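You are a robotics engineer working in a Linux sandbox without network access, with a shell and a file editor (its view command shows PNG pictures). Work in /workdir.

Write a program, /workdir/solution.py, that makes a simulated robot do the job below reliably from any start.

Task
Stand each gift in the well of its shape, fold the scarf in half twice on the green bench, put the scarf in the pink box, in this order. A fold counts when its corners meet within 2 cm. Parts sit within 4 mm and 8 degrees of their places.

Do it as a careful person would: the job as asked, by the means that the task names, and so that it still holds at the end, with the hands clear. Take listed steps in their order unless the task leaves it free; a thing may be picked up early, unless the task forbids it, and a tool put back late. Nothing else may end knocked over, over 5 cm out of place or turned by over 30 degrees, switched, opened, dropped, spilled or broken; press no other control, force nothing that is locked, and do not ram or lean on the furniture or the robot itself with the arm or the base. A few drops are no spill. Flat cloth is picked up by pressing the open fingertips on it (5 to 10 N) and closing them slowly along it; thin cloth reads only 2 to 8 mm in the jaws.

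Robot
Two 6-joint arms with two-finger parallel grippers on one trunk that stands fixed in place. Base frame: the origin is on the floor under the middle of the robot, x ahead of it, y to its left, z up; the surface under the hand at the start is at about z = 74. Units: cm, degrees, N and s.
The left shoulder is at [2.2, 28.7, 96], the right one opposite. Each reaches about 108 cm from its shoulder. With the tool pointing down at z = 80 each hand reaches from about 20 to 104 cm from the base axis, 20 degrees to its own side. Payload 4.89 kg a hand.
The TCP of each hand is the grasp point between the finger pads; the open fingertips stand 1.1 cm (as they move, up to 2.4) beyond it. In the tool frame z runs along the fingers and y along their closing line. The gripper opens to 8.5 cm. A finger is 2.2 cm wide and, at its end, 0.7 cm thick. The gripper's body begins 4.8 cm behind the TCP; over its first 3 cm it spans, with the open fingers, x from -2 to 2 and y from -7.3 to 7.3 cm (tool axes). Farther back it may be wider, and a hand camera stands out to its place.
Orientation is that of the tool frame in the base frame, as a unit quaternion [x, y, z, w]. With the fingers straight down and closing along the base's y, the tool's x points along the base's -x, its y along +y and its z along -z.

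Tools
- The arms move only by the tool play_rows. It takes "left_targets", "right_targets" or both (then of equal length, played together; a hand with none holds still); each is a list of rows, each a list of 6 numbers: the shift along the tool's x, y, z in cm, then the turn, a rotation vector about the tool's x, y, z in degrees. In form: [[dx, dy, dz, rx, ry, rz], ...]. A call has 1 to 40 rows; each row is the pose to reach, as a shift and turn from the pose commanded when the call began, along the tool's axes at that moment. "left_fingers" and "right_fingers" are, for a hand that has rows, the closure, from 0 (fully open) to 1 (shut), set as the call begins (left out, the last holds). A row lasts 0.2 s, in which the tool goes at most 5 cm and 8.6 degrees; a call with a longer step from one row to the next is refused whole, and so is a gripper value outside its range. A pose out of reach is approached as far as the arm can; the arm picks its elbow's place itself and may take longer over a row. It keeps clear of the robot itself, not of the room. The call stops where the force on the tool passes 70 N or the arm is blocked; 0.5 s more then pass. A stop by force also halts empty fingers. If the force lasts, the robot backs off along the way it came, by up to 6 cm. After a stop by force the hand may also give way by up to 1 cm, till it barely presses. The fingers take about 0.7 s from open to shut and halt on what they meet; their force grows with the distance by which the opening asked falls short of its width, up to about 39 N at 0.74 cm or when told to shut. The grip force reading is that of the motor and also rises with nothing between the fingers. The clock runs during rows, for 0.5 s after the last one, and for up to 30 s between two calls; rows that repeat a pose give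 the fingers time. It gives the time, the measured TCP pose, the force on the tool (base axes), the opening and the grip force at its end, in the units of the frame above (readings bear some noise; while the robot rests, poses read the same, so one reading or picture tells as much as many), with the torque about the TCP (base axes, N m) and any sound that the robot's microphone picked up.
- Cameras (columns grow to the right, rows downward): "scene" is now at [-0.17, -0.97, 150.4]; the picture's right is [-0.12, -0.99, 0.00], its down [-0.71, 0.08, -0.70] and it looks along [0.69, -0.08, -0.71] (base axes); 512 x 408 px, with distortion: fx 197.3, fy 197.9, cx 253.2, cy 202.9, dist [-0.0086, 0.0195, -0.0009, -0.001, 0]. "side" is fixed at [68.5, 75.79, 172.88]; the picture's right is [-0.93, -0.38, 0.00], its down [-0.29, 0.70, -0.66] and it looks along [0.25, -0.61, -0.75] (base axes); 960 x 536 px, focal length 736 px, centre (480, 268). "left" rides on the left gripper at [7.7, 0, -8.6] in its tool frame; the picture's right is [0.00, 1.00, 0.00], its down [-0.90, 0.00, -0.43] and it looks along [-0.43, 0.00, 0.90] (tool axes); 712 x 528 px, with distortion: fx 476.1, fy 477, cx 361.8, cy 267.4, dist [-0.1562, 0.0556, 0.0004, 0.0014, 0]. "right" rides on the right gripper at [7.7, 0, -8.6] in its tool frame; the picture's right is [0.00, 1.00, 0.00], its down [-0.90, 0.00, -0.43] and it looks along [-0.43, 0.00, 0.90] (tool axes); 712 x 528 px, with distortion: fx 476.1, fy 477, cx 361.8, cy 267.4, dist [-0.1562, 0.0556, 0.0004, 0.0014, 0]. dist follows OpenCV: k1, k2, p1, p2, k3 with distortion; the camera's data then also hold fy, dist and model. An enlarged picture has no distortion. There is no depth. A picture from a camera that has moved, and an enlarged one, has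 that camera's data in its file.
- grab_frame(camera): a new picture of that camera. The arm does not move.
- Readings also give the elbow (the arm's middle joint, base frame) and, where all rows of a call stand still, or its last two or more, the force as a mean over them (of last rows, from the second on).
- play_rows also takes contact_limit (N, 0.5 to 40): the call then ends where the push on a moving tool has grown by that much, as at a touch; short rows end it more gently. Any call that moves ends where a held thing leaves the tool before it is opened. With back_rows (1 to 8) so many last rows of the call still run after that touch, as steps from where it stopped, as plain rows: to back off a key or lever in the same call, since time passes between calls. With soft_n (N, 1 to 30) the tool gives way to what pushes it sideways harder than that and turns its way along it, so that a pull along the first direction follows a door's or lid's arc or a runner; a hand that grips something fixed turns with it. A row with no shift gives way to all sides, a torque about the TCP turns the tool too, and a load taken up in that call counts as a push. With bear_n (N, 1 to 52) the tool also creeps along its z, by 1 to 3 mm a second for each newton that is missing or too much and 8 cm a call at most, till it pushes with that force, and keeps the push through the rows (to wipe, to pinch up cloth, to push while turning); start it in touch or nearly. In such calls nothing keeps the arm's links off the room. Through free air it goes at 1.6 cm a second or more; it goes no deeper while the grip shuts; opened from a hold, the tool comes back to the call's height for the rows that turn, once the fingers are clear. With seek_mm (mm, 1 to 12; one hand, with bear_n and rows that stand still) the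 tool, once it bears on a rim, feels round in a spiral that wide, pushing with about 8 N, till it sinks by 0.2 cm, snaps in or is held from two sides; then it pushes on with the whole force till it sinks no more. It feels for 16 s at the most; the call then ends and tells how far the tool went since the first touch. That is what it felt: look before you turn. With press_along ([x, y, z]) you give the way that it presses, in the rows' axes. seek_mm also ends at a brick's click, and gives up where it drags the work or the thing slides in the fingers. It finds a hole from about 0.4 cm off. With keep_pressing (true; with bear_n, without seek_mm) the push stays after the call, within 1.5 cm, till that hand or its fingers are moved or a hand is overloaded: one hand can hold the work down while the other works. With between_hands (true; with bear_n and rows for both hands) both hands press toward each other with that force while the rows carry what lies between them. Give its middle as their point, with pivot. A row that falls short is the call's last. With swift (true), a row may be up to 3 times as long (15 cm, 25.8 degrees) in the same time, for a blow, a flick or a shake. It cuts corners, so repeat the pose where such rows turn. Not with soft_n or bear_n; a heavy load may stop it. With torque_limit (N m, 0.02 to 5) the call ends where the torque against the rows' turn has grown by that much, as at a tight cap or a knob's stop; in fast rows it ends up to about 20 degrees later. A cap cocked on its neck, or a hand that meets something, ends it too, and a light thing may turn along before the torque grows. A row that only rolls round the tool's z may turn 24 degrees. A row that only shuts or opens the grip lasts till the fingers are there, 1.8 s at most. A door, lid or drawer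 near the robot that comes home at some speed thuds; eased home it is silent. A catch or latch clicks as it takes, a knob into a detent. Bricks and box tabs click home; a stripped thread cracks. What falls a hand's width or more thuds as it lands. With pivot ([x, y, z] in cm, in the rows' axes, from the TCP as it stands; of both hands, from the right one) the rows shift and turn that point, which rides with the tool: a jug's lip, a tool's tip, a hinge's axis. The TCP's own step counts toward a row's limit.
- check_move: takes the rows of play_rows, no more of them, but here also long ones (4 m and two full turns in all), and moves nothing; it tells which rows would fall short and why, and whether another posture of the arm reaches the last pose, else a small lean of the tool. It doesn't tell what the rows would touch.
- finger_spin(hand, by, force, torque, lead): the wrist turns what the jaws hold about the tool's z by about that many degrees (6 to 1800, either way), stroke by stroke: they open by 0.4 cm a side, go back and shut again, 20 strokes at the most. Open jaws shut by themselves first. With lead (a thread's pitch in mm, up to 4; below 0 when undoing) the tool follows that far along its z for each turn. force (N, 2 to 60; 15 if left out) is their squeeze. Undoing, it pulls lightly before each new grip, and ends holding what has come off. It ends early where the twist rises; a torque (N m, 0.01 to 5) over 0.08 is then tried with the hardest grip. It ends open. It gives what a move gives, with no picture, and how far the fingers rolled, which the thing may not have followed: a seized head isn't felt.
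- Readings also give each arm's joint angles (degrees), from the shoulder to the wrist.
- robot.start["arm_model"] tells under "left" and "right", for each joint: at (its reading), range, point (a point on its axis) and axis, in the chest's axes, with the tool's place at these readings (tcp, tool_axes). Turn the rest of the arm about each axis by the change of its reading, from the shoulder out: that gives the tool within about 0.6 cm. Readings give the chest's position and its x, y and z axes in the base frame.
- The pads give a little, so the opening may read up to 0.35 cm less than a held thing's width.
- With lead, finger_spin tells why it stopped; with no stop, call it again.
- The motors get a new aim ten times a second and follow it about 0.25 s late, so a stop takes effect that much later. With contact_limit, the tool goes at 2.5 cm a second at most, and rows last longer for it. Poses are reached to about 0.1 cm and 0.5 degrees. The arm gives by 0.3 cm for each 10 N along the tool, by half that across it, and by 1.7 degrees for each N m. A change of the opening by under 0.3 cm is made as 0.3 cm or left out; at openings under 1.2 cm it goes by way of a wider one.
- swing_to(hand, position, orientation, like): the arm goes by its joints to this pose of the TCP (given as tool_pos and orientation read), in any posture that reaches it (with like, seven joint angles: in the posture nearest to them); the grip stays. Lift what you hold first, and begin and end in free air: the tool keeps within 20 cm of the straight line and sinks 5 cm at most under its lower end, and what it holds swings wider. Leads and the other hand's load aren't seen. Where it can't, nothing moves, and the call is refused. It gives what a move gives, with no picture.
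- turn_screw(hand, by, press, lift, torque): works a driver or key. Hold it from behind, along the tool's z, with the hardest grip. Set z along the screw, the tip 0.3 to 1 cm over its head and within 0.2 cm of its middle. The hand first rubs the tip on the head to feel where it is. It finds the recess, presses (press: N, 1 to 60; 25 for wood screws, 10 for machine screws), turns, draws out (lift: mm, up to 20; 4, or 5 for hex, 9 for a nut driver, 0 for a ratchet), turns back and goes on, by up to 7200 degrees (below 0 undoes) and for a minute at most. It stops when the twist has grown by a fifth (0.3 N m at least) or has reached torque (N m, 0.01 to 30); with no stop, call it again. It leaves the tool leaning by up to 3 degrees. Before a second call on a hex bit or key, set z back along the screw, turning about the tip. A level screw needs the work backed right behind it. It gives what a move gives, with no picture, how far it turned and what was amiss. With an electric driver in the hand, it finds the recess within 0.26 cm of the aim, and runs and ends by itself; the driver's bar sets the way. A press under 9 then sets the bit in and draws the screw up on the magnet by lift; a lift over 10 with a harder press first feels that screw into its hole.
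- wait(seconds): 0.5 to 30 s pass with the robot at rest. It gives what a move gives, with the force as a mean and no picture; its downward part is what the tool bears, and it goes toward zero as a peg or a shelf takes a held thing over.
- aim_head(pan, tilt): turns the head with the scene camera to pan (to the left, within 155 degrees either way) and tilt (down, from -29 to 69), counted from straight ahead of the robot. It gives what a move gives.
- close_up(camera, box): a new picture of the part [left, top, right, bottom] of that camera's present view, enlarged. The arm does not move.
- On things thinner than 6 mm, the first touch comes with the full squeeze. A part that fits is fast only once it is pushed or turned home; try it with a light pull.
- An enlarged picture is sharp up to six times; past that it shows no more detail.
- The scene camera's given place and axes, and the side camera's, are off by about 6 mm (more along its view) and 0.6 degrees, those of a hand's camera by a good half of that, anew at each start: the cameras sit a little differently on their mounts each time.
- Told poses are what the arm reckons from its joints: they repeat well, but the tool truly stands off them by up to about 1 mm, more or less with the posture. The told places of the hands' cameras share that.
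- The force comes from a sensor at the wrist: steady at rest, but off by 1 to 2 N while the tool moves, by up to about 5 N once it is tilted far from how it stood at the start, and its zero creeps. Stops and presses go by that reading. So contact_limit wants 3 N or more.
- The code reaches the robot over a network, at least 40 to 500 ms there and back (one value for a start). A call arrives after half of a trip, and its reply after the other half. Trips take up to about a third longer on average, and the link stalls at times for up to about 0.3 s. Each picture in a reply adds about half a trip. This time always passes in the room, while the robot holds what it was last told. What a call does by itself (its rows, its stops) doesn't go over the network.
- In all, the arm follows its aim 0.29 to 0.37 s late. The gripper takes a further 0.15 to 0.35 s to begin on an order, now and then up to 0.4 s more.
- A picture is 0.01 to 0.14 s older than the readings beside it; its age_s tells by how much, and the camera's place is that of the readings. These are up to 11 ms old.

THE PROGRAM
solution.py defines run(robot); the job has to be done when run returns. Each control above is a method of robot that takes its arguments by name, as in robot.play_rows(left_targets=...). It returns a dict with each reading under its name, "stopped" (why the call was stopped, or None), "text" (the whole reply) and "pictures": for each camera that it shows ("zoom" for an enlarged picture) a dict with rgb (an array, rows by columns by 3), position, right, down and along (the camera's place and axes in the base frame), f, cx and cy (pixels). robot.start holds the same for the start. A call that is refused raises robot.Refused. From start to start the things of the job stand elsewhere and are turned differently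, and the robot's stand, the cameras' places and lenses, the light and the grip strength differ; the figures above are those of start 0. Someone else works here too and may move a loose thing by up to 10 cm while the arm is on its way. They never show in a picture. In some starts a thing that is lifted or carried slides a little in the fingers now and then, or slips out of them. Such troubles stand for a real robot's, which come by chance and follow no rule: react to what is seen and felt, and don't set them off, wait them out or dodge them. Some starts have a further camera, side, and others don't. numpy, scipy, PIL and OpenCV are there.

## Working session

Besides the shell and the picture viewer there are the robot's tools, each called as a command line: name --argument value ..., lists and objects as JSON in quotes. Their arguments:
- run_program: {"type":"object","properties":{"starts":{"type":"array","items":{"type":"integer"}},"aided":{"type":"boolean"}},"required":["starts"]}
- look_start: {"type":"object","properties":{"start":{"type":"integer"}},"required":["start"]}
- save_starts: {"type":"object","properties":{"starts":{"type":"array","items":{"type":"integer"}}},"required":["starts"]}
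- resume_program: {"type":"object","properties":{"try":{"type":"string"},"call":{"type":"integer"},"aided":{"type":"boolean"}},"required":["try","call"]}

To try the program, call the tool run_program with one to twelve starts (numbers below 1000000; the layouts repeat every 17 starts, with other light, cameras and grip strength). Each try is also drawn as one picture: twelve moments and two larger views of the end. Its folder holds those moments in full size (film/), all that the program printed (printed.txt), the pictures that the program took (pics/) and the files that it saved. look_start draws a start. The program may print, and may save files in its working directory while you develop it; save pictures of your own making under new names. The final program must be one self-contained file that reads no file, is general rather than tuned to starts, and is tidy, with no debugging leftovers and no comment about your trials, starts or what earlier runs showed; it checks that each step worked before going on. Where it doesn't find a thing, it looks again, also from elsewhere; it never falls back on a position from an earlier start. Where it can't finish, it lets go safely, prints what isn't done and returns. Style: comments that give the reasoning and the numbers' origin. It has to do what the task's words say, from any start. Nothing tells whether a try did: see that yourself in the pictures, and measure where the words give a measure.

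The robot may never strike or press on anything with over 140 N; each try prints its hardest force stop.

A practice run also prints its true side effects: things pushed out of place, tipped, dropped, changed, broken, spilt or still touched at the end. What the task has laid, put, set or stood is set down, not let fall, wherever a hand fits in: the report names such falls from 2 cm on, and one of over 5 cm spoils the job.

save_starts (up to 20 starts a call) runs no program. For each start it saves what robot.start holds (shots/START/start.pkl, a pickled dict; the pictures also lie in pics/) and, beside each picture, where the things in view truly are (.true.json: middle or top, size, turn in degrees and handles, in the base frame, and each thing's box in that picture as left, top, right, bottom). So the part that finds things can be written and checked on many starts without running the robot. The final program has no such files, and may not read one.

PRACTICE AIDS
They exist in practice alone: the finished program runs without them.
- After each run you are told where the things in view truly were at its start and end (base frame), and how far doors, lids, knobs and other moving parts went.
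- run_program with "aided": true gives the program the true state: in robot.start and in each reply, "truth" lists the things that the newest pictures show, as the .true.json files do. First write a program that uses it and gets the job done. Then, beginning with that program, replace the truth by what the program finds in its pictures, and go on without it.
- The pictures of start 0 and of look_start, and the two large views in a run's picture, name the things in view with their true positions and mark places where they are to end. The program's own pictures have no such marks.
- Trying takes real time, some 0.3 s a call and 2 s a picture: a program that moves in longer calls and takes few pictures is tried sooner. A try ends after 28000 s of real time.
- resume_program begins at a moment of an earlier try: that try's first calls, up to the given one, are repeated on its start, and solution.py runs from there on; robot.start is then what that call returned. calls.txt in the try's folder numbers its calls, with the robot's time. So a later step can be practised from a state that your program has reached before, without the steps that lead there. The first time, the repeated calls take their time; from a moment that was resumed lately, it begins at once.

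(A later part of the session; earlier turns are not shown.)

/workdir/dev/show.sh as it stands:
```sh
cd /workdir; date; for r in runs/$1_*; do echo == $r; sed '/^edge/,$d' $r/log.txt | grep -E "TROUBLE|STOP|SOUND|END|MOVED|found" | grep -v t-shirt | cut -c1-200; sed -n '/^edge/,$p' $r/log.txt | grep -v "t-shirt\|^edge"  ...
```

run_program --starts '[1771,1783,1780,1773]' --aided true

```text
start 1771: the program ran to its end; ended at 699 s after 380 calls; force stops 0; side effects: none; picture: runs/058_start1771/film.png
truly, at the start (base frame, cm): ring box middle [68.6, -27.8, 75.5], turned -161.0 degrees; scent bottle middle [68.8, -18.6, 76.2], turned 99.0 degrees; pill box middle [66.8, -12.3, 75.2], turned 74.0 degrees; lipstick case middle [89.1, -63.2, 77.2], turned -77.0 degrees; scarf ring middle [81.7, -55.8, 75.2], turned 116.0 degrees; brooch box middle [76.6, -67.1, 75.4], turned 72.0 degrees; locket box middle [67.1, -51.1, 75.3], turned -157.0 degrees; scarf middle [91.5, 10.9, 74.1], its own corners [[71.7, 26.4, 74.0], [75.4, -8.6, 74.0], [111.3, -4.8, 74.0], [107.5, 30.4, 74.0]], 100% lying open; green bench top [97.8, -27.5, 74.0], turned -90.0 degrees; pink box top [89.0, -27.5, 74.4], turned -90.0 degrees; pink box middle [89.0, -33.5, 75.5], turned -90.0 degrees
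truly, at the end (base frame, cm): ring box middle [97.6, -42.8, 76.7], turned -180.0 degrees; scent bottle middle [94.8, -48.2, 77.3], turned -90.0 degrees; pill box middle [91.9, -42.8, 76.4], turned 106.0 degrees; lipstick case middle [89.0, -48.2, 78.4], turned -90.0 degrees; scarf ring middle [86.1, -42.8, 76.4], turned 114.0 degrees; brooch box middle [83.2, -48.2, 76.5], turned 149.0 degrees; locket box middle [80.3, -42.8, 76.5], turned -90.0 degrees; scarf middle [88.3, -28.2, 74.9], its own corners [[96.7, -35.9, 75.1], [95.9, -35.4, 76.5], [95.6, -37.1, 76.3], [96.6, -36.2, 74.4]], 24% lying open; green bench top [97.8, -27.5, 74.0], turned -90.0 degrees; pink box top [89.0, -27.5, 74.4], turned -90.0 degrees; ink pad lid middle [40.0, -81.3, 79.4], turned to -0.0 degrees (shut 0.0, open 175.0); ink pad middle [40.0, -81.4, 78.6], turned -180.0 degrees; folded teal t-shirt middle [83.6, 53.0, 79.2], turned -91.0 degrees; folded teal t-shirt middle [84.3, 52.4, 77.1], turned -89.0 degrees; folded teal t-shirt middle [84.2, 52.7, 75.0], turned -89.0 degrees
truly, parts that move: ink pad lid turns from 0 (shut) to 175 (open) degrees: -0 at the start, -0 to -0 on the way, -0 at the end

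start 1783: the program ran to its end; ended at 587 s after 320 calls; force stops 0; side effects: none; picture: runs/058_start1783/film.png
truly, at the start (base frame, cm): ring box middle [65.9, -25.6, 75.5], turned -100.0 degrees; scent bottle middle [67.2, -41.6, 76.2], turned -25.0 degrees; pill box middle [65.1, -19.4, 75.2], turned 89.0 degrees; lipstick case middle [62.1, -62.8, 77.2], turned -160.0 degrees; scarf ring middle [60.2, -24.2, 75.2], turned -157.0 degrees; brooch box middle [71.2, -62.4, 75.4], turned -141.0 degrees; locket box middle [65.0, -32.8, 75.3], turned 157.0 degrees; scarf middle [81.3, 4.7, 74.1], its own corners [[59.6, 17.4, 74.0], [68.0, -16.8, 74.0], [103.0, -8.2, 74.0], [94.5, 26.2, 74.0]], 100% lying open; green bench top [92.8, -32.5, 74.0], turned -90.0 degrees; pink box top [84.0, -32.5, 74.4], turned -90.0 degrees; pink box middle [84.0, -38.5, 75.5], turned -90.0 degrees; folded teal t-shirt middle [78.6, 48.0, 79.2], turned -91.0 degrees; folded teal t-shirt middle [79.3, 47.4, 77.1], turned -89.0 degrees; folded teal t-shirt middle [79.2, 47.7, 75.0], turned -89.0 degrees
truly, at the end (base frame, cm): ring box middle [92.7, -47.9, 76.7], turned -90.0 degrees; scent bottle middle [89.8, -53.4, 77.3], turned -90.0 degrees; pill box middle [86.9, -47.9, 76.4], turned 89.0 degrees; lipstick case middle [83.9, -53.3, 78.4], turned 180.0 degrees; scarf ring middle [81.1, -47.9, 76.4], turned -157.0 degrees; brooch box middle [78.2, -53.3, 76.5], turned 150.0 degrees; locket box middle [75.3, -47.9, 76.5], turned 91.0 degrees; scarf middle [83.0, -32.8, 74.8], its own corners [[91.5, -40.9, 74.5], [90.4, -41.1, 74.5], [90.2, -42.0, 74.8], [91.7, -41.1, 74.4]], 24% lying open; green bench top [92.8, -32.5, 74.0], turned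 -90.0 degrees; pink box top [84.0, -32.5, 74.4], turned -90.0 degrees; folded teal t-shirt middle [78.6, 48.0, 79.2], turned -91.0 degrees; folded teal t-shirt middle [79.3, 47.4, 77.1], turned -89.0 degrees; folded teal t-shirt middle [79.2, 47.7, 75.0], turned -89.0 degrees
truly, parts that move: ink pad lid turns from 0 (shut) to 175 (open) degrees: -0 at the start, -0 to -0 on the way, -0 at the end

start 1780: the program ran to its end; ended at 690 s after 366 calls; force stops 0; side effects: none; picture: runs/058_start1780/film.png
truly, at the start (base frame, cm): ring box middle [63.5, -5.1, 75.5], turned -117.0 degrees; scent bottle middle [68.3, -48.6, 76.2], turned -6.0 degrees; pill box middle [65.2, -13.2, 75.2], turned -168.0 degrees; lipstick case middle [63.9, -27.8, 77.2], turned 112.0 degrees; scarf ring middle [66.2, -34.0, 75.2], turned -141.0 degrees; brooch box middle [68.8, -41.1, 75.4], turned -50.0 degrees; locket box middle [63.7, -20.9, 75.3], turned 127.0 degrees; scarf middle [88.9, 22.8, 74.1], its own corners [[69.7, 39.0, 74.0], [72.1, 3.9, 74.0], [108.1, 6.4, 74.0], [105.6, 41.7, 74.0]], 100% lying open; green bench top [92.7, -12.5, 74.0], turned -90.0 degrees; pink box top [84.0, -12.5, 74.4], turned -90.0 degrees; pink box middle [84.0, -18.5, 75.5], turned -90.0 degrees
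truly, at the end (base frame, cm): ring box middle [92.7, -27.8, 76.7], turned -90.0 degrees; scent bottle middle [89.8, -33.2, 77.3], turned 90.0 degrees; pill box middle [86.9, -27.8, 76.4], turned -168.0 degrees; lipstick case middle [83.9, -33.2, 78.4], turned 90.0 degrees; scarf ring middle [81.2, -27.8, 76.4], turned -126.0 degrees; brooch box middle [78.2, -33.2, 76.5], turned 30.0 degrees; locket box middle [75.3, -27.8, 76.5], turned -93.0 degrees; scarf middle [83.0, -13.3, 74.8], its own corners [[91.6, -21.1, 74.5], [90.5, -21.3, 74.5], [90.3, -22.6, 74.5], [91.7, -21.3, 74.4]], 24% lying open; green bench top [92.7, -12.5, 74.0], turned -90.0 degrees; pink box top [84.0, -12.5, 74.4], turned -90.0 degrees; ink pad lid middle [35.0, -66.3, 79.4], turned to -0.0 degrees (shut 0.0, open 175.0); ink pad middle [35.0, -66.4, 78.6], turned -180.0 degrees; folded teal t-shirt middle [78.6, 68.0, 79.2], turned -91.0 degrees; lot card middle [17.0, -67.0, 78.0], turned -176.0 degrees; rubber stamp middle [37.0, -85.0, 81.9], turned -170.0 degrees; folded teal t-shirt middle [79.3, 67.4, 77.1], turned -89.0 degrees
truly, parts that move: ink pad lid turns from 0 (shut) to 175 (open) degrees: -0 at the start, -0 to -0 on the way, -0 at the end

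start 1773: the program ran to its end; ended at 612 s after 334 calls; force stops 0; side effects: none; picture: runs/058_start1773/film.png
truly, at the start (base frame, cm): ring box middle [66.8, -6.8, 75.5], turned -90.0 degrees; scent bottle middle [64.0, 1.1, 76.2], turned 151.0 degrees; pill box middle [63.1, -13.2, 75.2], turned -101.0 degrees; lipstick case middle [73.5, -41.6, 77.2], turned -36.0 degrees; scarf ring middle [59.8, -5.3, 75.2], turned 21.0 degrees; brooch box middle [63.8, -32.4, 75.4], turned 65.0 degrees; locket box middle [66.8, -24.5, 75.3], turned -112.0 degrees; scarf middle [77.8, 24.3, 74.1], its own corners [[57.8, 39.4, 74.0], [62.1, 4.5, 74.0], [97.8, 8.9, 74.0], [93.5, 44.1, 74.0]], 100% lying open; green bench top [92.7, -12.5, 74.0], turned -90.0 degrees; pink box top [84.0, -12.5, 74.4], turned -90.0 degrees; pink box middle [84.0, -18.5, 75.5], turned -90.0 degrees
truly, at the end (base frame, cm): ring box middle [92.7, -27.8, 76.7], turned -90.0 degrees; scent bottle middle [89.8, -33.2, 77.3], turned 91.0 degrees; pill box middle [86.9, -27.8, 76.4], turned -101.0 degrees; lipstick case middle [84.0, -33.2, 78.4], turned 0.0 degrees; scarf ring middle [81.1, -27.8, 76.4], turned 22.0 degrees; brooch box middle [78.3, -33.2, 76.5], turned -30.0 degrees; locket box middle [75.3, -27.9, 76.5], turned 88.0 degrees; scarf middle [64.1, 22.7, 74.4], its own corners [[56.9, 13.3, 74.1], [56.3, 14.4, 74.0], [55.7, 14.4, 74.0], [56.5, 13.6, 74.0]], 25% lying open; green bench top [92.7, -12.5, 74.0], turned -90.0 degrees; pink box top [84.0, -12.5, 74.4], turned -90.0 degrees; ink pad lid middle [35.0, -66.3, 79.4], turned to -0.0 degrees (shut 0.0, open 175.0); ink pad middle [35.0, -66.4, 78.6], turned 180.0 degrees; folded teal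 t-shirt middle [78.6, 67.9, 79.2], turned -91.0 degrees; lot card middle [17.0, -67.0, 78.0], turned -176.0 degrees; rubber stamp middle [37.0, -85.0, 81.9], turned -170.0 degrees; folded teal t-shirt middle [79.4, 67.3, 77.1], turned -89.0 degrees
truly, parts that move: ink pad lid turns from 0 (shut) to 175 (open) degrees: -0 at the start, -0 to -0 on the way, -0 at the end
Not done: putting the scarf in the box. Reason: row 1 steps farther than a row can; nothing moved.
```

```bash
cd /workdir; sh dev/show.sh 058 | grep -v "under\|lifted\|^  hem\|^  slid None" | sed 's/\[\[.*\]\] d/d/' | cut -c1-150
```

```text
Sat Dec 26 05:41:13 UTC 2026
== runs/058_start1771
   STOP call 64 112.9 stopped in row 16 (right hand): the held thing left the tool; the commanded pose is now the measured one
TROUBLE a move was stopped: stopped in row 16 (right hand): the held thing left the tool; the commanded pose is now the measured one
   MOVED pill box [66.8, -12.2, 75.2] [70.8, -16.6, 75.2] 180 call 70 pic 13
END 391.6
  piece [29.47 26.05] 5.9 37.18 35.52 near [ 9.2  41.51] [12.83  6.57] views 3
     true d [35.2, 50.4, 36.0, 36.1, 50.5, 35.4] top 1.5
  piece [15.83 22.67] 0.0 36.0 36.0 near [-2.18 40.53] [-2.18  4.68] views 2
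     true d [35.8, 50.8, 36.0, 36.0, 50.8, 36.0] top 0.4
     gripped d [35.7, 50.6, 35.7, 35.8, 50.7, 36.0] top 1.2
  far corner [20.46  4.68  0.1 ] [20.09  4.68  0.1 ] 0.0 4.649999999999989
     top d [35.7, 41.7, 21.6, 21.7, 42.0, 35.9] top 14.7
     over d [35.7, 36.0, 4.8, 4.9, 36.2, 35.9] top 4.4
  piece [11.1  22.67] 0.0 17.85 36.3 near [ 2.33 40.83] [2.33 4.53] views 1
     true d [35.8, 35.8, 0.2, 0.2, 35.9, 35.9] top 0.7
FOLD 1 489.8 288
  piece [15.75 22.59] 0.7 36.36 18.06 near [-2.5  31.06] [-2.15 13.5 ] views 3
     true d [35.6, 35.5, 0.3, 0.4, 35.7, 35.6] top 0.9
     gripped d [35.5, 35.4, 0.2, 0.3, 35.6, 35.5] top 1.2
  far corner [20.31 13.5   0.1 ] [19.91 13.5   0.1 ] -0.5787255656077621 13.170139409429838
     top d [21.4, 21.5, 0.3, 0.3, 21.6, 21.6] top 14.8
     over d [5.1, 5.2, 0.5, 0.3, 5.0, 5.0] top 4.4
  piece [11.82 22.07] -1.3 18.18 18.39 near [ 3.15 31.44] [ 2.56 13.13] views 1
     true d [0.1, 0.9, 0.5, 0.8, 0.4, 0.4] top 3.1
FOLD 2 580.2 330
  piece [ 7.1  23.23] 2.2 18.3 17.97 near [-2.26 31.32] [-1.64 14.03] views 1
     true d [0.2, 1.8, 0.4, 1.6, 0.3, 1.4] top 2.0
TURNED 613.6 342
  box [0. 0. 0.] -2.7755575615628914e-17
  piece [ 6.68 22.83] 0.0 18.3 18.0 near [-2.32 31.22] [-2.32 13.83] views 1
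     true d [0.2, 1.8, 0.4, 1.6, 0.3, 1.6] top 1.9
     gripped d [1.4, 1.7, 0.4, 1.6, 1.4, 1.4] top 2.2
     hang d [1.3, 1.7, 0.4, 1.2, 1.2, 1.4] top 27.4
     laid d [0.6, 1.6, 0.8, 1.1, 0.8, 1.5] top 4.9
  piece [ 25.84 -12.78] -3.4 17.78 17.96 near [17.91 -3.44] [ 16.72 -21.16] views 1
     true d [1.7, 2.0, 0.8, 1.7, 2.4, 2.3] top 3.0
  in box [9.92 9.84 0.4 ]
DONE 693.0 378
== runs/058_start1773
   STOP call 78 144.7 stopped in row 18 (right hand): the held thing left the tool; the commanded pose is now the measured one
TROUBLE a move was stopped: stopped in row 18 (right hand): the held thing left the tool; the commanded pose is now the measured one
   MOVED scarf ring [59.8, -5.2, 75.2] [65.3, -15.5, 75.2] 0 call 84 pic 16
END 390.7
  piece [20.7  24.39] 7.2 36.93 35.43 near [ 0.2  39.42] [4.62 4.57] views 2
     true d [35.2, 50.3, 36.0, 36.0, 50.5, 35.5] top 1.5
  piece [15.6  22.52] 0.0 36.15 36.0 near [-2.47 40.38] [-2.32  4.53] views 2
     true d [35.9, 50.8, 35.9, 35.9, 50.8, 35.9] top 0.4
     gripped d [35.7, 50.7, 35.8, 35.8, 50.6, 36.0] top 1.2
  far corner [20.46  4.53  0.1 ] [19.99  4.53  0.1 ] 0.0 4.399999999999991
     top d [35.7, 42.0, 21.6, 21.6, 41.7, 36.0] top 14.7
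     over d [35.8, 36.3, 4.8, 4.9, 36.1, 36.0] top 4.4
  piece [11.03 22.38] 0.0 18.0 36.3 near [ 2.18 40.53] [2.18 4.23] views 1
     true d [35.8, 35.9, 0.3, 0.2, 35.8, 35.9] top 0.7
FOLD 1 486.9 280
  piece [15.93 22.49] 0.3 36.47 18.05 near [-2.34 31.21] [-2.16 13.51] views 2
     true d [35.6, 35.6, 0.3, 0.4, 35.7, 35.7] top 0.8
     gripped d [35.5, 35.4, 0.3, 0.3, 35.6, 35.5] top 1.1
  far corner [20.31 13.51  0.1 ] [18.82 13.51  0.1 ] -5.194428907734806 11.576658711295408
     top d [20.8, 20.8, 0.5, 0.4, 20.8, 20.8] top 14.8
     over d [5.2, 5.4, 0.8, 0.4, 5.0, 5.2] top 4.5
  piece [10.94 21.3 ] -5.1 17.9 18.54 near [ 3.13 31.22] [ 1.3  12.98] views 1
     true d [1.1, 1.3, 0.7, 0.3, 0.9, 0.8] top 3.1
FOLD 2 573.2 321
   STOP call 329 597.1 stopped in row 4 (right hand): the held thing left the tool; the commanded pose is now the measured one
TROUBLE row 1 steps farther than a row can; nothing moved 329
== runs/058_start1780
END 353.2
  piece [32.07 22.86] 3.9 37.27 35.41 near [12.34 39.08] [14.72  4.09] views 2
     true d [35.2, 50.4, 36.0, 36.1, 50.5, 35.4] top 1.6
  piece [15.52 22.45] 0.0 36.0 35.85 near [-2.32 40.38] [-2.47  4.53] views 2
     true d [35.8, 50.7, 35.8, 35.8, 50.7, 36.0] top 0.5
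     gripped d [35.7, 50.6, 35.7, 35.8, 50.7, 36.0] top 1.2
  far corner [20.46  4.53  0.1 ] [20.19  4.53  0.1 ] 0.0 4.59999999999999
     top d [35.7, 41.8, 21.6, 21.7, 41.9, 36.0] top 14.7
     over d [35.6, 36.0, 4.7, 4.7, 36.1, 35.9] top 4.4
  piece [11.17 22.52] 0.0 18.0 36.3 near [ 2.33 40.53] [2.33 4.38] views 1
     true d [35.7, 35.7, 0.7, 0.3, 35.9, 35.9] top 0.9
FOLD 1 449.5 258
  piece [16.   22.39] 0.5 36.1 18.04 near [-2.05 31.06] [-1.86 13.34] views 2
     true d [35.6, 35.5, 0.4, 0.5, 35.9, 35.8] top 1.1
  piece [15.6  22.53] 0.0 36.15 18.0 near [-2.47 31.38] [-2.47 13.68] views 2
     true d [35.5, 35.5, 0.4, 0.5, 35.8, 35.8] top 1.1
     gripped d [35.4, 35.4, 0.4, 0.5, 35.7, 35.7] top 1.4
  far corner [20.31 13.68  0.1 ] [19.96 13.68  0.1 ] -0.7376731374321979 13.300000000000045
     top d [21.4, 21.4, 0.4, 0.5, 21.7, 21.7] top 14.8
     over d [4.9, 5.0, 0.4, 0.5, 5.0, 5.1] top 4.5
  piece [11.34 22.26] -1.7 17.88 18.55 near [ 3.71 30.53] [ 2.22 13.29] views 1
     true d [0.5, 0.6, 0.4, 0.5, 0.6, 0.5] top 3.7
FOLD 2 570.2 316
  piece [ 6.94 22.6 ] 1.3 18.07 17.85 near [-2.21 30.89] [-1.83 13.62] views 1
     true d [0.6, 1.3, 0.2, 1.1, 0.8, 1.4] top 2.5
TURNED 603.4 328
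  box [0. 0. 0.] 0.0
  piece [ 6.75 22.53] 0.0 18.15 18.0 near [-2.18 31.07] [-2.18 13.68] views 1
     true d [0.6, 1.4, 0.2, 1.2, 0.8, 1.5] top 2.4
     gripped d [0.6, 1.5, 0.3, 1.2, 0.8, 1.6] top 2.4
     hang d [0.7, 1.5, 0.2, 1.1, 0.9, 1.6] top 27.3
     laid d [0.9, 1.7, 0.3, 1.2, 1.1, 1.9] top 5.0
  piece [ 25.65 -13.05] -2.9 17.43 17.98 near [18.03 -4.18] [ 16.75 -21.32] views 1
     true d [1.1, 2.0, 0.2, 1.3, 1.2, 1.9] top 3.4
  in box [10.02 10.05  0.4 ]
DONE 683.2 364
== runs/058_start1783
END 295.3
  piece [24.11 24.83] 13.8 36.84 35.42 near [ 2.04 37.41] [10.48  3.29] views 2
     true d [35.2, 50.4, 36.0, 36.0, 50.5, 35.4] top 1.5
  piece [15.6  22.45] 0.0 35.85 35.85 near [-2.32 40.22] [-2.32  4.68] views 2
     true d [35.6, 50.7, 35.9, 35.9, 50.7, 36.0] top 0.7
     gripped d [35.5, 50.6, 35.7, 35.8, 50.5, 36.0] top 1.2
  far corner [20.46  4.68  0.1 ] [19.94  4.68  0.1 ] 0.0 4.549999999999989
     top d [35.7, 41.9, 21.7, 21.7, 41.8, 35.9] top 14.7
     over d [35.6, 36.0, 4.8, 4.8, 36.1, 35.9] top 4.3
  piece [10.95 22.3 ] 0.0 17.85 36.15 near [ 2.18 40.38] [2.18 4.38] views 1
     true d [35.7, 35.7, 0.3, 0.5, 35.9, 35.9] top 0.9
FOLD 1 385.0 225
  piece [15.87 22.35] 0.4 36.02 18.02 near [-2.19 30.91] [-1.87 13.35] views 3
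     true d [35.5, 35.4, 0.5, 0.5, 35.9, 35.8] top 1.0
  piece [15.61 22.34] -0.5 36.02 18.04 near [-2.31 31.25] [-2.35 13.7 ] views 2
     true d [35.5, 35.4, 0.4, 0.6, 35.8, 35.7] top 1.0
     gripped d [35.4, 35.3, 0.4, 0.6, 35.7, 35.6] top 1.3
  far corner [20.31 13.7   0.1 ] [19.84 13.7   0.1 ] 0.0 13.270359048582801
     top d [21.3, 21.4, 0.4, 0.5, 21.6, 21.7] top 14.8
     over d [5.2, 5.3, 0.4, 0.6, 5.2, 5.3] top 4.5
  piece [11.08 22.13] -0.8 17.99 18.35 near [ 2.96 31.11] [ 1.99 13.11] views 1
     true d [0.9, 1.4, 0.5, 0.6, 0.8, 1.1] top 3.2
FOLD 2 502.1 282
  piece [ 7.05 22.63] 0.6 18.6 18.07 near [-2.2  30.91] [-2.   13.64] views 1
     true d [1.0, 1.6, 0.2, 0.9, 0.9, 1.4] top 2.2
TURNED 534.7 294
  box [0. 0. 0.] 0.0
     gripped d [1.0, 1.7, 0.2, 0.9, 1.0, 1.6] top 2.2
     hang d [0.9, 1.6, 0.3, 0.9, 1.0, 1.6] top 27.1
     laid d [0.9, 1.6, 0.4, 1.0, 1.2, 1.8] top 4.5
  piece [ 25.57 -12.71] -2.7 17.65 18.15 near [17.62 -3.32] [ 16.59 -21.32] views 1
     true d [1.1, 1.7, 0.3, 1.0, 1.3, 1.8] top 3.2
  in box [10.04  9.79  0.4 ]
DONE 581.4 318
```

```bash
cd /workdir && ls && wc -l src/*.py dev/*.py && cat dev/build.sh && cat src/a_core.py
```

```text
dev
pics
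runs
shots
solution.py
src
start0
v
   275 src/a_core.py
    91 src/b_box.py
    75 src/c2_stray.py
   119 src/c_gifts.py
   129 src/d_station.py
   371 src/e_place.py
   328 src/f_scarf.py
    27 src/g_run.py
    53 dev/base.py
   111 dev/cl.py
    11 dev/data.py
    15 dev/drops.py
    30 dev/e1.py
    15 dev/e10.py
    17 dev/e11.py
    27 dev/e12.py
    16 dev/e13.py
    19 dev/e14.py
    29 dev/e2.py
    10 dev/e3.py
    16 dev/e4.py
     9 dev/e5.py
    18 dev/e6.py
    26 dev/e7.py
    14 dev/e8.py
    23 dev/e9.py
    89 dev/g1.py
    16 dev/g10.py
    15 dev/g11.py
    15 dev/g12.py
     2 dev/g2.py
     4 dev/g3.py
     4 dev/g4.py
     6 dev/g5.py
     8 dev/g6.py
    40 dev/g7.py
    10 dev/g8.py
    19 dev/g9.py
    54 dev/hook.py
    11 dev/lib.py
    43 dev/m1.py
    19 dev/m2.py
    13 dev/mont.py
    16 dev/s1.py
    14 dev/s2.py
    18 dev/s3.py
    34 dev/s4.py
    23 dev/s5.py
    19 dev/s6.py
    15 dev/s7.py
    10 dev/s8.py
    14 dev/shear.py
    13 dev/shear2.py
    11 dev/summ.py
    12 dev/t1.py
    21 dev/t2.py
    14 dev/t3.py
    26 dev/t4.py
    21 dev/t5.py
    19 dev/t6.py
     9 dev/t7.py
    19 dev/t8.py
    19 dev/t9.py
     7 dev/v1.py
  2596 total
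cd /workdir; cat src/a_core.py src/b_box.py src/c_gifts.py src/c2_stray.py src/d_station.py src/e_place.py src/f_scarf.py src/g_run.py dev/hook.py dev/$1.py > solution.py; python3 -c "import ast;ast.parse(open('solution.py').read())"; date
import contextlib
import copy
import itertools
import re

import cv2
import numpy as np
from scipy.optimize import least_squares
from scipy.spatial import cKDTree
from scipy.spatial.distance import cdist
from scipy.spatial.transform import Rotation
from scipy.stats import theilslopes

# Lengths are in cm, angles in degrees and forces in N, in the robot's base frame.

UP = np.array([0.0, 0.0, 1.0])
SIDE = {"left": 1, "right": -1}
FULL_OPENING = 8.5
CAMERA = np.array([7.7, 0.0, -8.6])     # in the tool's frame


class Trouble(Exception):
    """A step did not work out."""


def turn(axis, angle):
    return Rotation.from_euler(axis, angle, degrees=True)


def heading(angle):
    return turn("z", angle).apply([1.0, 0.0, 0.0])


def wrap(angle, period=360.0):
    return (angle + period / 2) % period - period / 2


class Pose:
    """A place and an orientation; a * b is b, given in a's axes, in the frame that holds a."""

    def __init__(self, p=(0, 0, 0), r=None):
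        self.p = np.array(p, float)
        self.r = Rotation.identity() if r is None else r

    def __mul__(self, other):
        return Pose(self.apply(other.p), self.r * other.r)

    def __add__(self, shift):
        return Pose(self.p + shift, self.r)

    def apply(self, points):
        return self.p + self.r.apply(points)

    def inv(self):
        return Pose(-self.r.inv().apply(self.p), self.r.inv())

    def at_height(self, z):
        return Pose([self.p[0], self.p[1], z], self.r)

    @property
    def yaw(self):
        x = self.r.apply([1, 0, 0])
        return np.degrees(np.arctan2(x[1], x[0]))

    @property
    def tilt(self):
        return np.degrees(np.arccos(np.clip(self.r.apply(UP)[2], -1, 1)))


# ---------------------------------------------------------------- the hands

def fingers_down(yaw=0.0, lean=0.0):
    """At yaw 0 the jaws close along y and the camera is on the robot's side; lean tips the fingers away from it."""
    return turn("z", yaw) * turn("y", -lean) * Rotation.from_quat([0, 1, 0, 0])


def tip_length(opening):
    """How far the fingertips stand beyond the TCP; measured by touching the bench at these openings."""
    return np.interp(opening, [0, 1.7, 3.0, 4.3, 6.4, 8.5], [2.44, 2.42, 2.37, 2.22, 1.8, 1.1])


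def tips_at(point, rotation, opening=0.0):
    """The TCP pose that puts the middle between the fingertips at this point."""
    return Pose(np.asarray(point, float) - rotation.apply(UP) * tip_length(opening), rotation)


def camera_at(point, yaw=0.0, slant=0.0):
    """The TCP pose that puts the hand's camera at this point, looking `slant` ahead of straight down."""
    rotation = fingers_down(yaw, slant - 25.5)      # on its mount the camera slants by 25.5 degrees
    return Pose(np.asarray(point, float) - rotation.apply(CAMERA), rotation)


class Arms:
    """Moves the hands along straight lines between poses and keeps the newest readings."""

    def __init__(self, robot):
        self.robot = robot
        self.now = robot.start
        self.asked = {hand: FULL_OPENING for hand in SIDE}

    def pose(self, hand):
        return Pose(self.now[hand + "_tool_pos"], Rotation.from_quat(self.now[hand + "_orientation"]))

    def opening(self, hand):
        return self.now[hand + "_grip_width"]

    def grips_gift(self, hand):
        return self.opening(hand) > max(self.asked[hand], 1.0) + 0.4

    def rows(self, hand, poses):
        back = self.pose(hand).inv()
        steps = [back * pose for pose in poses]
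        return [[float(v) for v in (*s.p, *s.r.as_rotvec(degrees=True))] for s in steps]

    def move(self, paths, step=4.5, swing=8.0, opening=None, **options):
        """Takes each hand through its list of poses, at `step` cm and `swing` degrees a row at most.

        A pose given twice is a short halt, which keeps the lagging arm from cutting that corner.
        Returns why the move was stopped, or None.
        """
        last = {hand: self.pose(hand) for hand in paths}
        poses = {hand: [] for hand in paths}
        for goals in zip(*paths.values()):
            legs = {hand: last[hand].inv() * goal for hand, goal in zip(paths, goals)}
            count = max(max(np.linalg.norm(leg.p) / step, np.degrees(leg.r.magnitude()) / swing) for leg in legs.values())
            count = max(1, int(np.ceil(count)))
            for hand, leg in legs.items():
                for share in np.arange(1, count + 1) / count:
                    poses[hand].append(last[hand] * Pose(leg.p * share, Rotation.from_rotvec(leg.r.as_rotvec() * share)))
                last[hand] = poses[hand][-1]
        if opening is not None:
            self.asked.update(dict.fromkeys(paths, opening))
            options.update({hand + "_fingers": float(np.clip(1 - opening / FULL_OPENING, 0, 1)) for hand in paths})
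        first = 0
        while first < len(poses[hand]):
            targets = {hand + "_targets": self.rows(hand, poses[hand][first:first + 40]) for hand in paths}    # a call's limit
            self.now = self.robot.play_rows(**targets, **options)
            parted = re.search(r"row (\d+).*left the tool", self.now["stopped"] or "")
            if parted and all(self.opening(hand) > 7 for hand in paths):
                first += int(parted[1])         # wide open jaws have lost nothing: they came off the cloth they pressed
            elif self.now["stopped"]:
                return self.now["stopped"]
            else:
                first += 40
        return None

    def go(self, paths, **options):
        """A move through free air: nothing may stop it, and it has to arrive."""
        stopped = self.move(paths, **options)
        if stopped:
            raise Trouble("a move was stopped: " + stopped)
        for hand, path in paths.items():
            if np.linalg.norm(self.pose(hand).p - path[-1].p) > 2.0:
                raise Trouble(f"the {hand} hand did not get to {np.round(path[-1].p)}")

    def settle(self, hand, goal):
        """Poses are reached to 1 mm but told to 0.1 mm, so what is left over can be taken out."""
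        for _ in range(3):
            left_over = self.pose(hand).inv() * goal
            if np.linalg.norm(left_over.p) < 0.035 and np.degrees(left_over.r.magnitude()) < 0.5:
                return
            self.go({hand: [goal, goal]})

    def set_jaws(self, hands, opening):
        self.move({hand: [self.pose(hand)] for hand in hands}, opening=opening)

    def touch(self, hand, depth):
        """Goes down slowly by `depth` at most, till the tool meets something."""
        if not self.move({hand: [self.pose(hand) + -depth * UP]}, step=0.3, contact_limit=3.5):
            raise Trouble(f"the {hand} hand met no surface")

    def reaches(self, hand, poses):
        answer = self.robot.check_move(**{hand + "_targets": self.rows(hand, poses)})
        return "every row is in reach" in answer["text"]


# ---------------------------------------------------------------- pictures

class View:
    """A picture with its camera. `mount` is how the camera sits off its told place: shift and turn in its own axes."""

    def __init__(self, picture, mount=np.zeros(6)):
        self.picture = picture
        told = np.array([picture["right"], picture["down"], picture["along"]], float)
        self.origin = np.array(picture["position"], float) + mount[:3] @ told
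        self.axes = Rotation.from_rotvec(mount[3:], degrees=True).as_matrix() @ told
        self.focal = np.array([picture["f"], picture.get("fy") or picture["f"]])
        self.centre = np.array([picture["cx"], picture["cy"]])
        self.lens = np.zeros(5) if picture.get("dist") is None else np.array(picture["dist"], float)
        self.size = np.array(picture["rgb"].shape[1::-1])
        self.told = Pose(picture["position"], Rotation.from_matrix(told.T))
        self._tones = None

    @property
    def tones(self):
        """Log colours: in them shade, exposure and a colour cast are mere offsets."""
        if self._tones is None:
            self._tones = np.log(cv2.GaussianBlur(self.picture["rgb"].astype(np.float32), (0, 0), 0.8) + 8)
        return self._tones

    def project(self, points):
        local = (np.asarray(points) - self.origin) @ self.axes.T
        x, y = np.moveaxis(np.clip(local[..., :2] / np.maximum(local[..., 2:], 0.1), -3, 3), -1, 0)
        k1, k2, p1, p2, k3 = self.lens
        rr = x * x + y * y
        scale = 1 + rr * (k1 + rr * (k2 + rr * k3))
        bent = [x * scale + 2 * p1 * x * y + p2 * (rr + 2 * x * x), y * scale + p1 * (rr + 2 * y * y) + 2 * p2 * x * y]
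        return self.centre + self.focal * np.stack(bent, -1)

    def shows(self, pixels, margin=3):
        return ((pixels > margin) & (pixels < self.size - 1 - margin)).all(-1)


def sample(image, pixels):
    """The image's values at these (column, row) places, in an array of their shape."""
    flat = pixels.reshape(-1, 2).astype(np.float32)
    count, width = len(flat), 1024                              # remap wants a 2-D list of places
    grid = np.resize(flat, (-(-count // width), width, 2))
    values = cv2.remap(image, grid, None, cv2.INTER_LINEAR, borderMode=cv2.BORDER_REPLICATE)
    return values.reshape((-1,) + image.shape[2:])[:count].reshape(pixels.shape[:-1] + image.shape[2:])


def plan_grid(centre, half, pitch):
    """Points of a level plane round `centre`: x grows with the row, y with the column."""
    xs, ys = (np.arange(-round(h / pitch), round(h / pitch) + 1) * pitch for h in half)
    return np.stack(np.meshgrid(xs, ys, [0.0], indexing="ij"), -1)[:, :, 0] + centre


def unit(vectors):
    return vectors / np.maximum(np.linalg.norm(vectors, axis=-1, keepdims=True), 1e-9)


def edge_normals(view, points, along):
    """Pixels of points on edges that run `along`, and the unit normals to these edges in the picture."""
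    pixels = view.project(points)
    tangent = unit(view.project(points + 0.01 * along) - pixels)
    return pixels, tangent[..., ::-1] * [1, -1]


def strongest_step(view, pixels, normals, reach, strength):
    """Looks `reach` pixels either way along each normal for the strongest step in tone.

    Returns where it is, to a fraction of a pixel, and how strong; `strength` rates the changes in tone.
    """
    offsets = np.arange(-reach - 1.5, reach + 1.6, 0.5)
    tones = sample(view.tones, pixels[:, None] + normals[:, None] * offsets[:, None])
    steps = strength(tones[:, 4:] - tones[:, :-4])
    best, each = steps[:, 1:-1].argmax(1) + 1, np.arange(len(pixels))
    before, peak, after = steps[each, best - 1], steps[each, best], steps[each, best + 1]
    offset = offsets[best + 2] + 0.25 * np.clip((before - after) / np.minimum(before - 2 * peak + after, -1e-6), -1, 1)
    return pixels + normals * offset[:, None], peak * view.shows(pixels, reach + 2)


# ---------------------------------------------------------------- shapes

def rectangle(x, y, bevel=0.0):
    """Outlines run anticlockwise, seen from above."""
    half = np.array([[x / 2, y / 2 - bevel], [x / 2 - bevel, y / 2], [bevel - x / 2, y / 2], [-x / 2, y / 2 - bevel]])
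    corners = np.vstack([half, -half])
    return corners if bevel else corners[::2]


def oval(x, y, sides=16):
    angles = np.arange(sides) * 2 * np.pi / sides
    return np.c_[-np.sin(angles) * x / 2, np.cos(angles) * y / 2]


def along_outline(outline, z, pitch):
    """Points about `pitch` apart on a level outline, and its direction at each."""
    points, directions = [], []
    for a, b in zip(outline, np.roll(outline, -1, 0)):
        count = max(1, int(np.linalg.norm(b - a) / pitch))
        points += [[*(a + (b - a) * share), z] for share in (np.arange(count) + 0.5) / count]
        directions += [[*unit(b - a), 0.0]] * count
    return np.array(points), np.array(directions)
```

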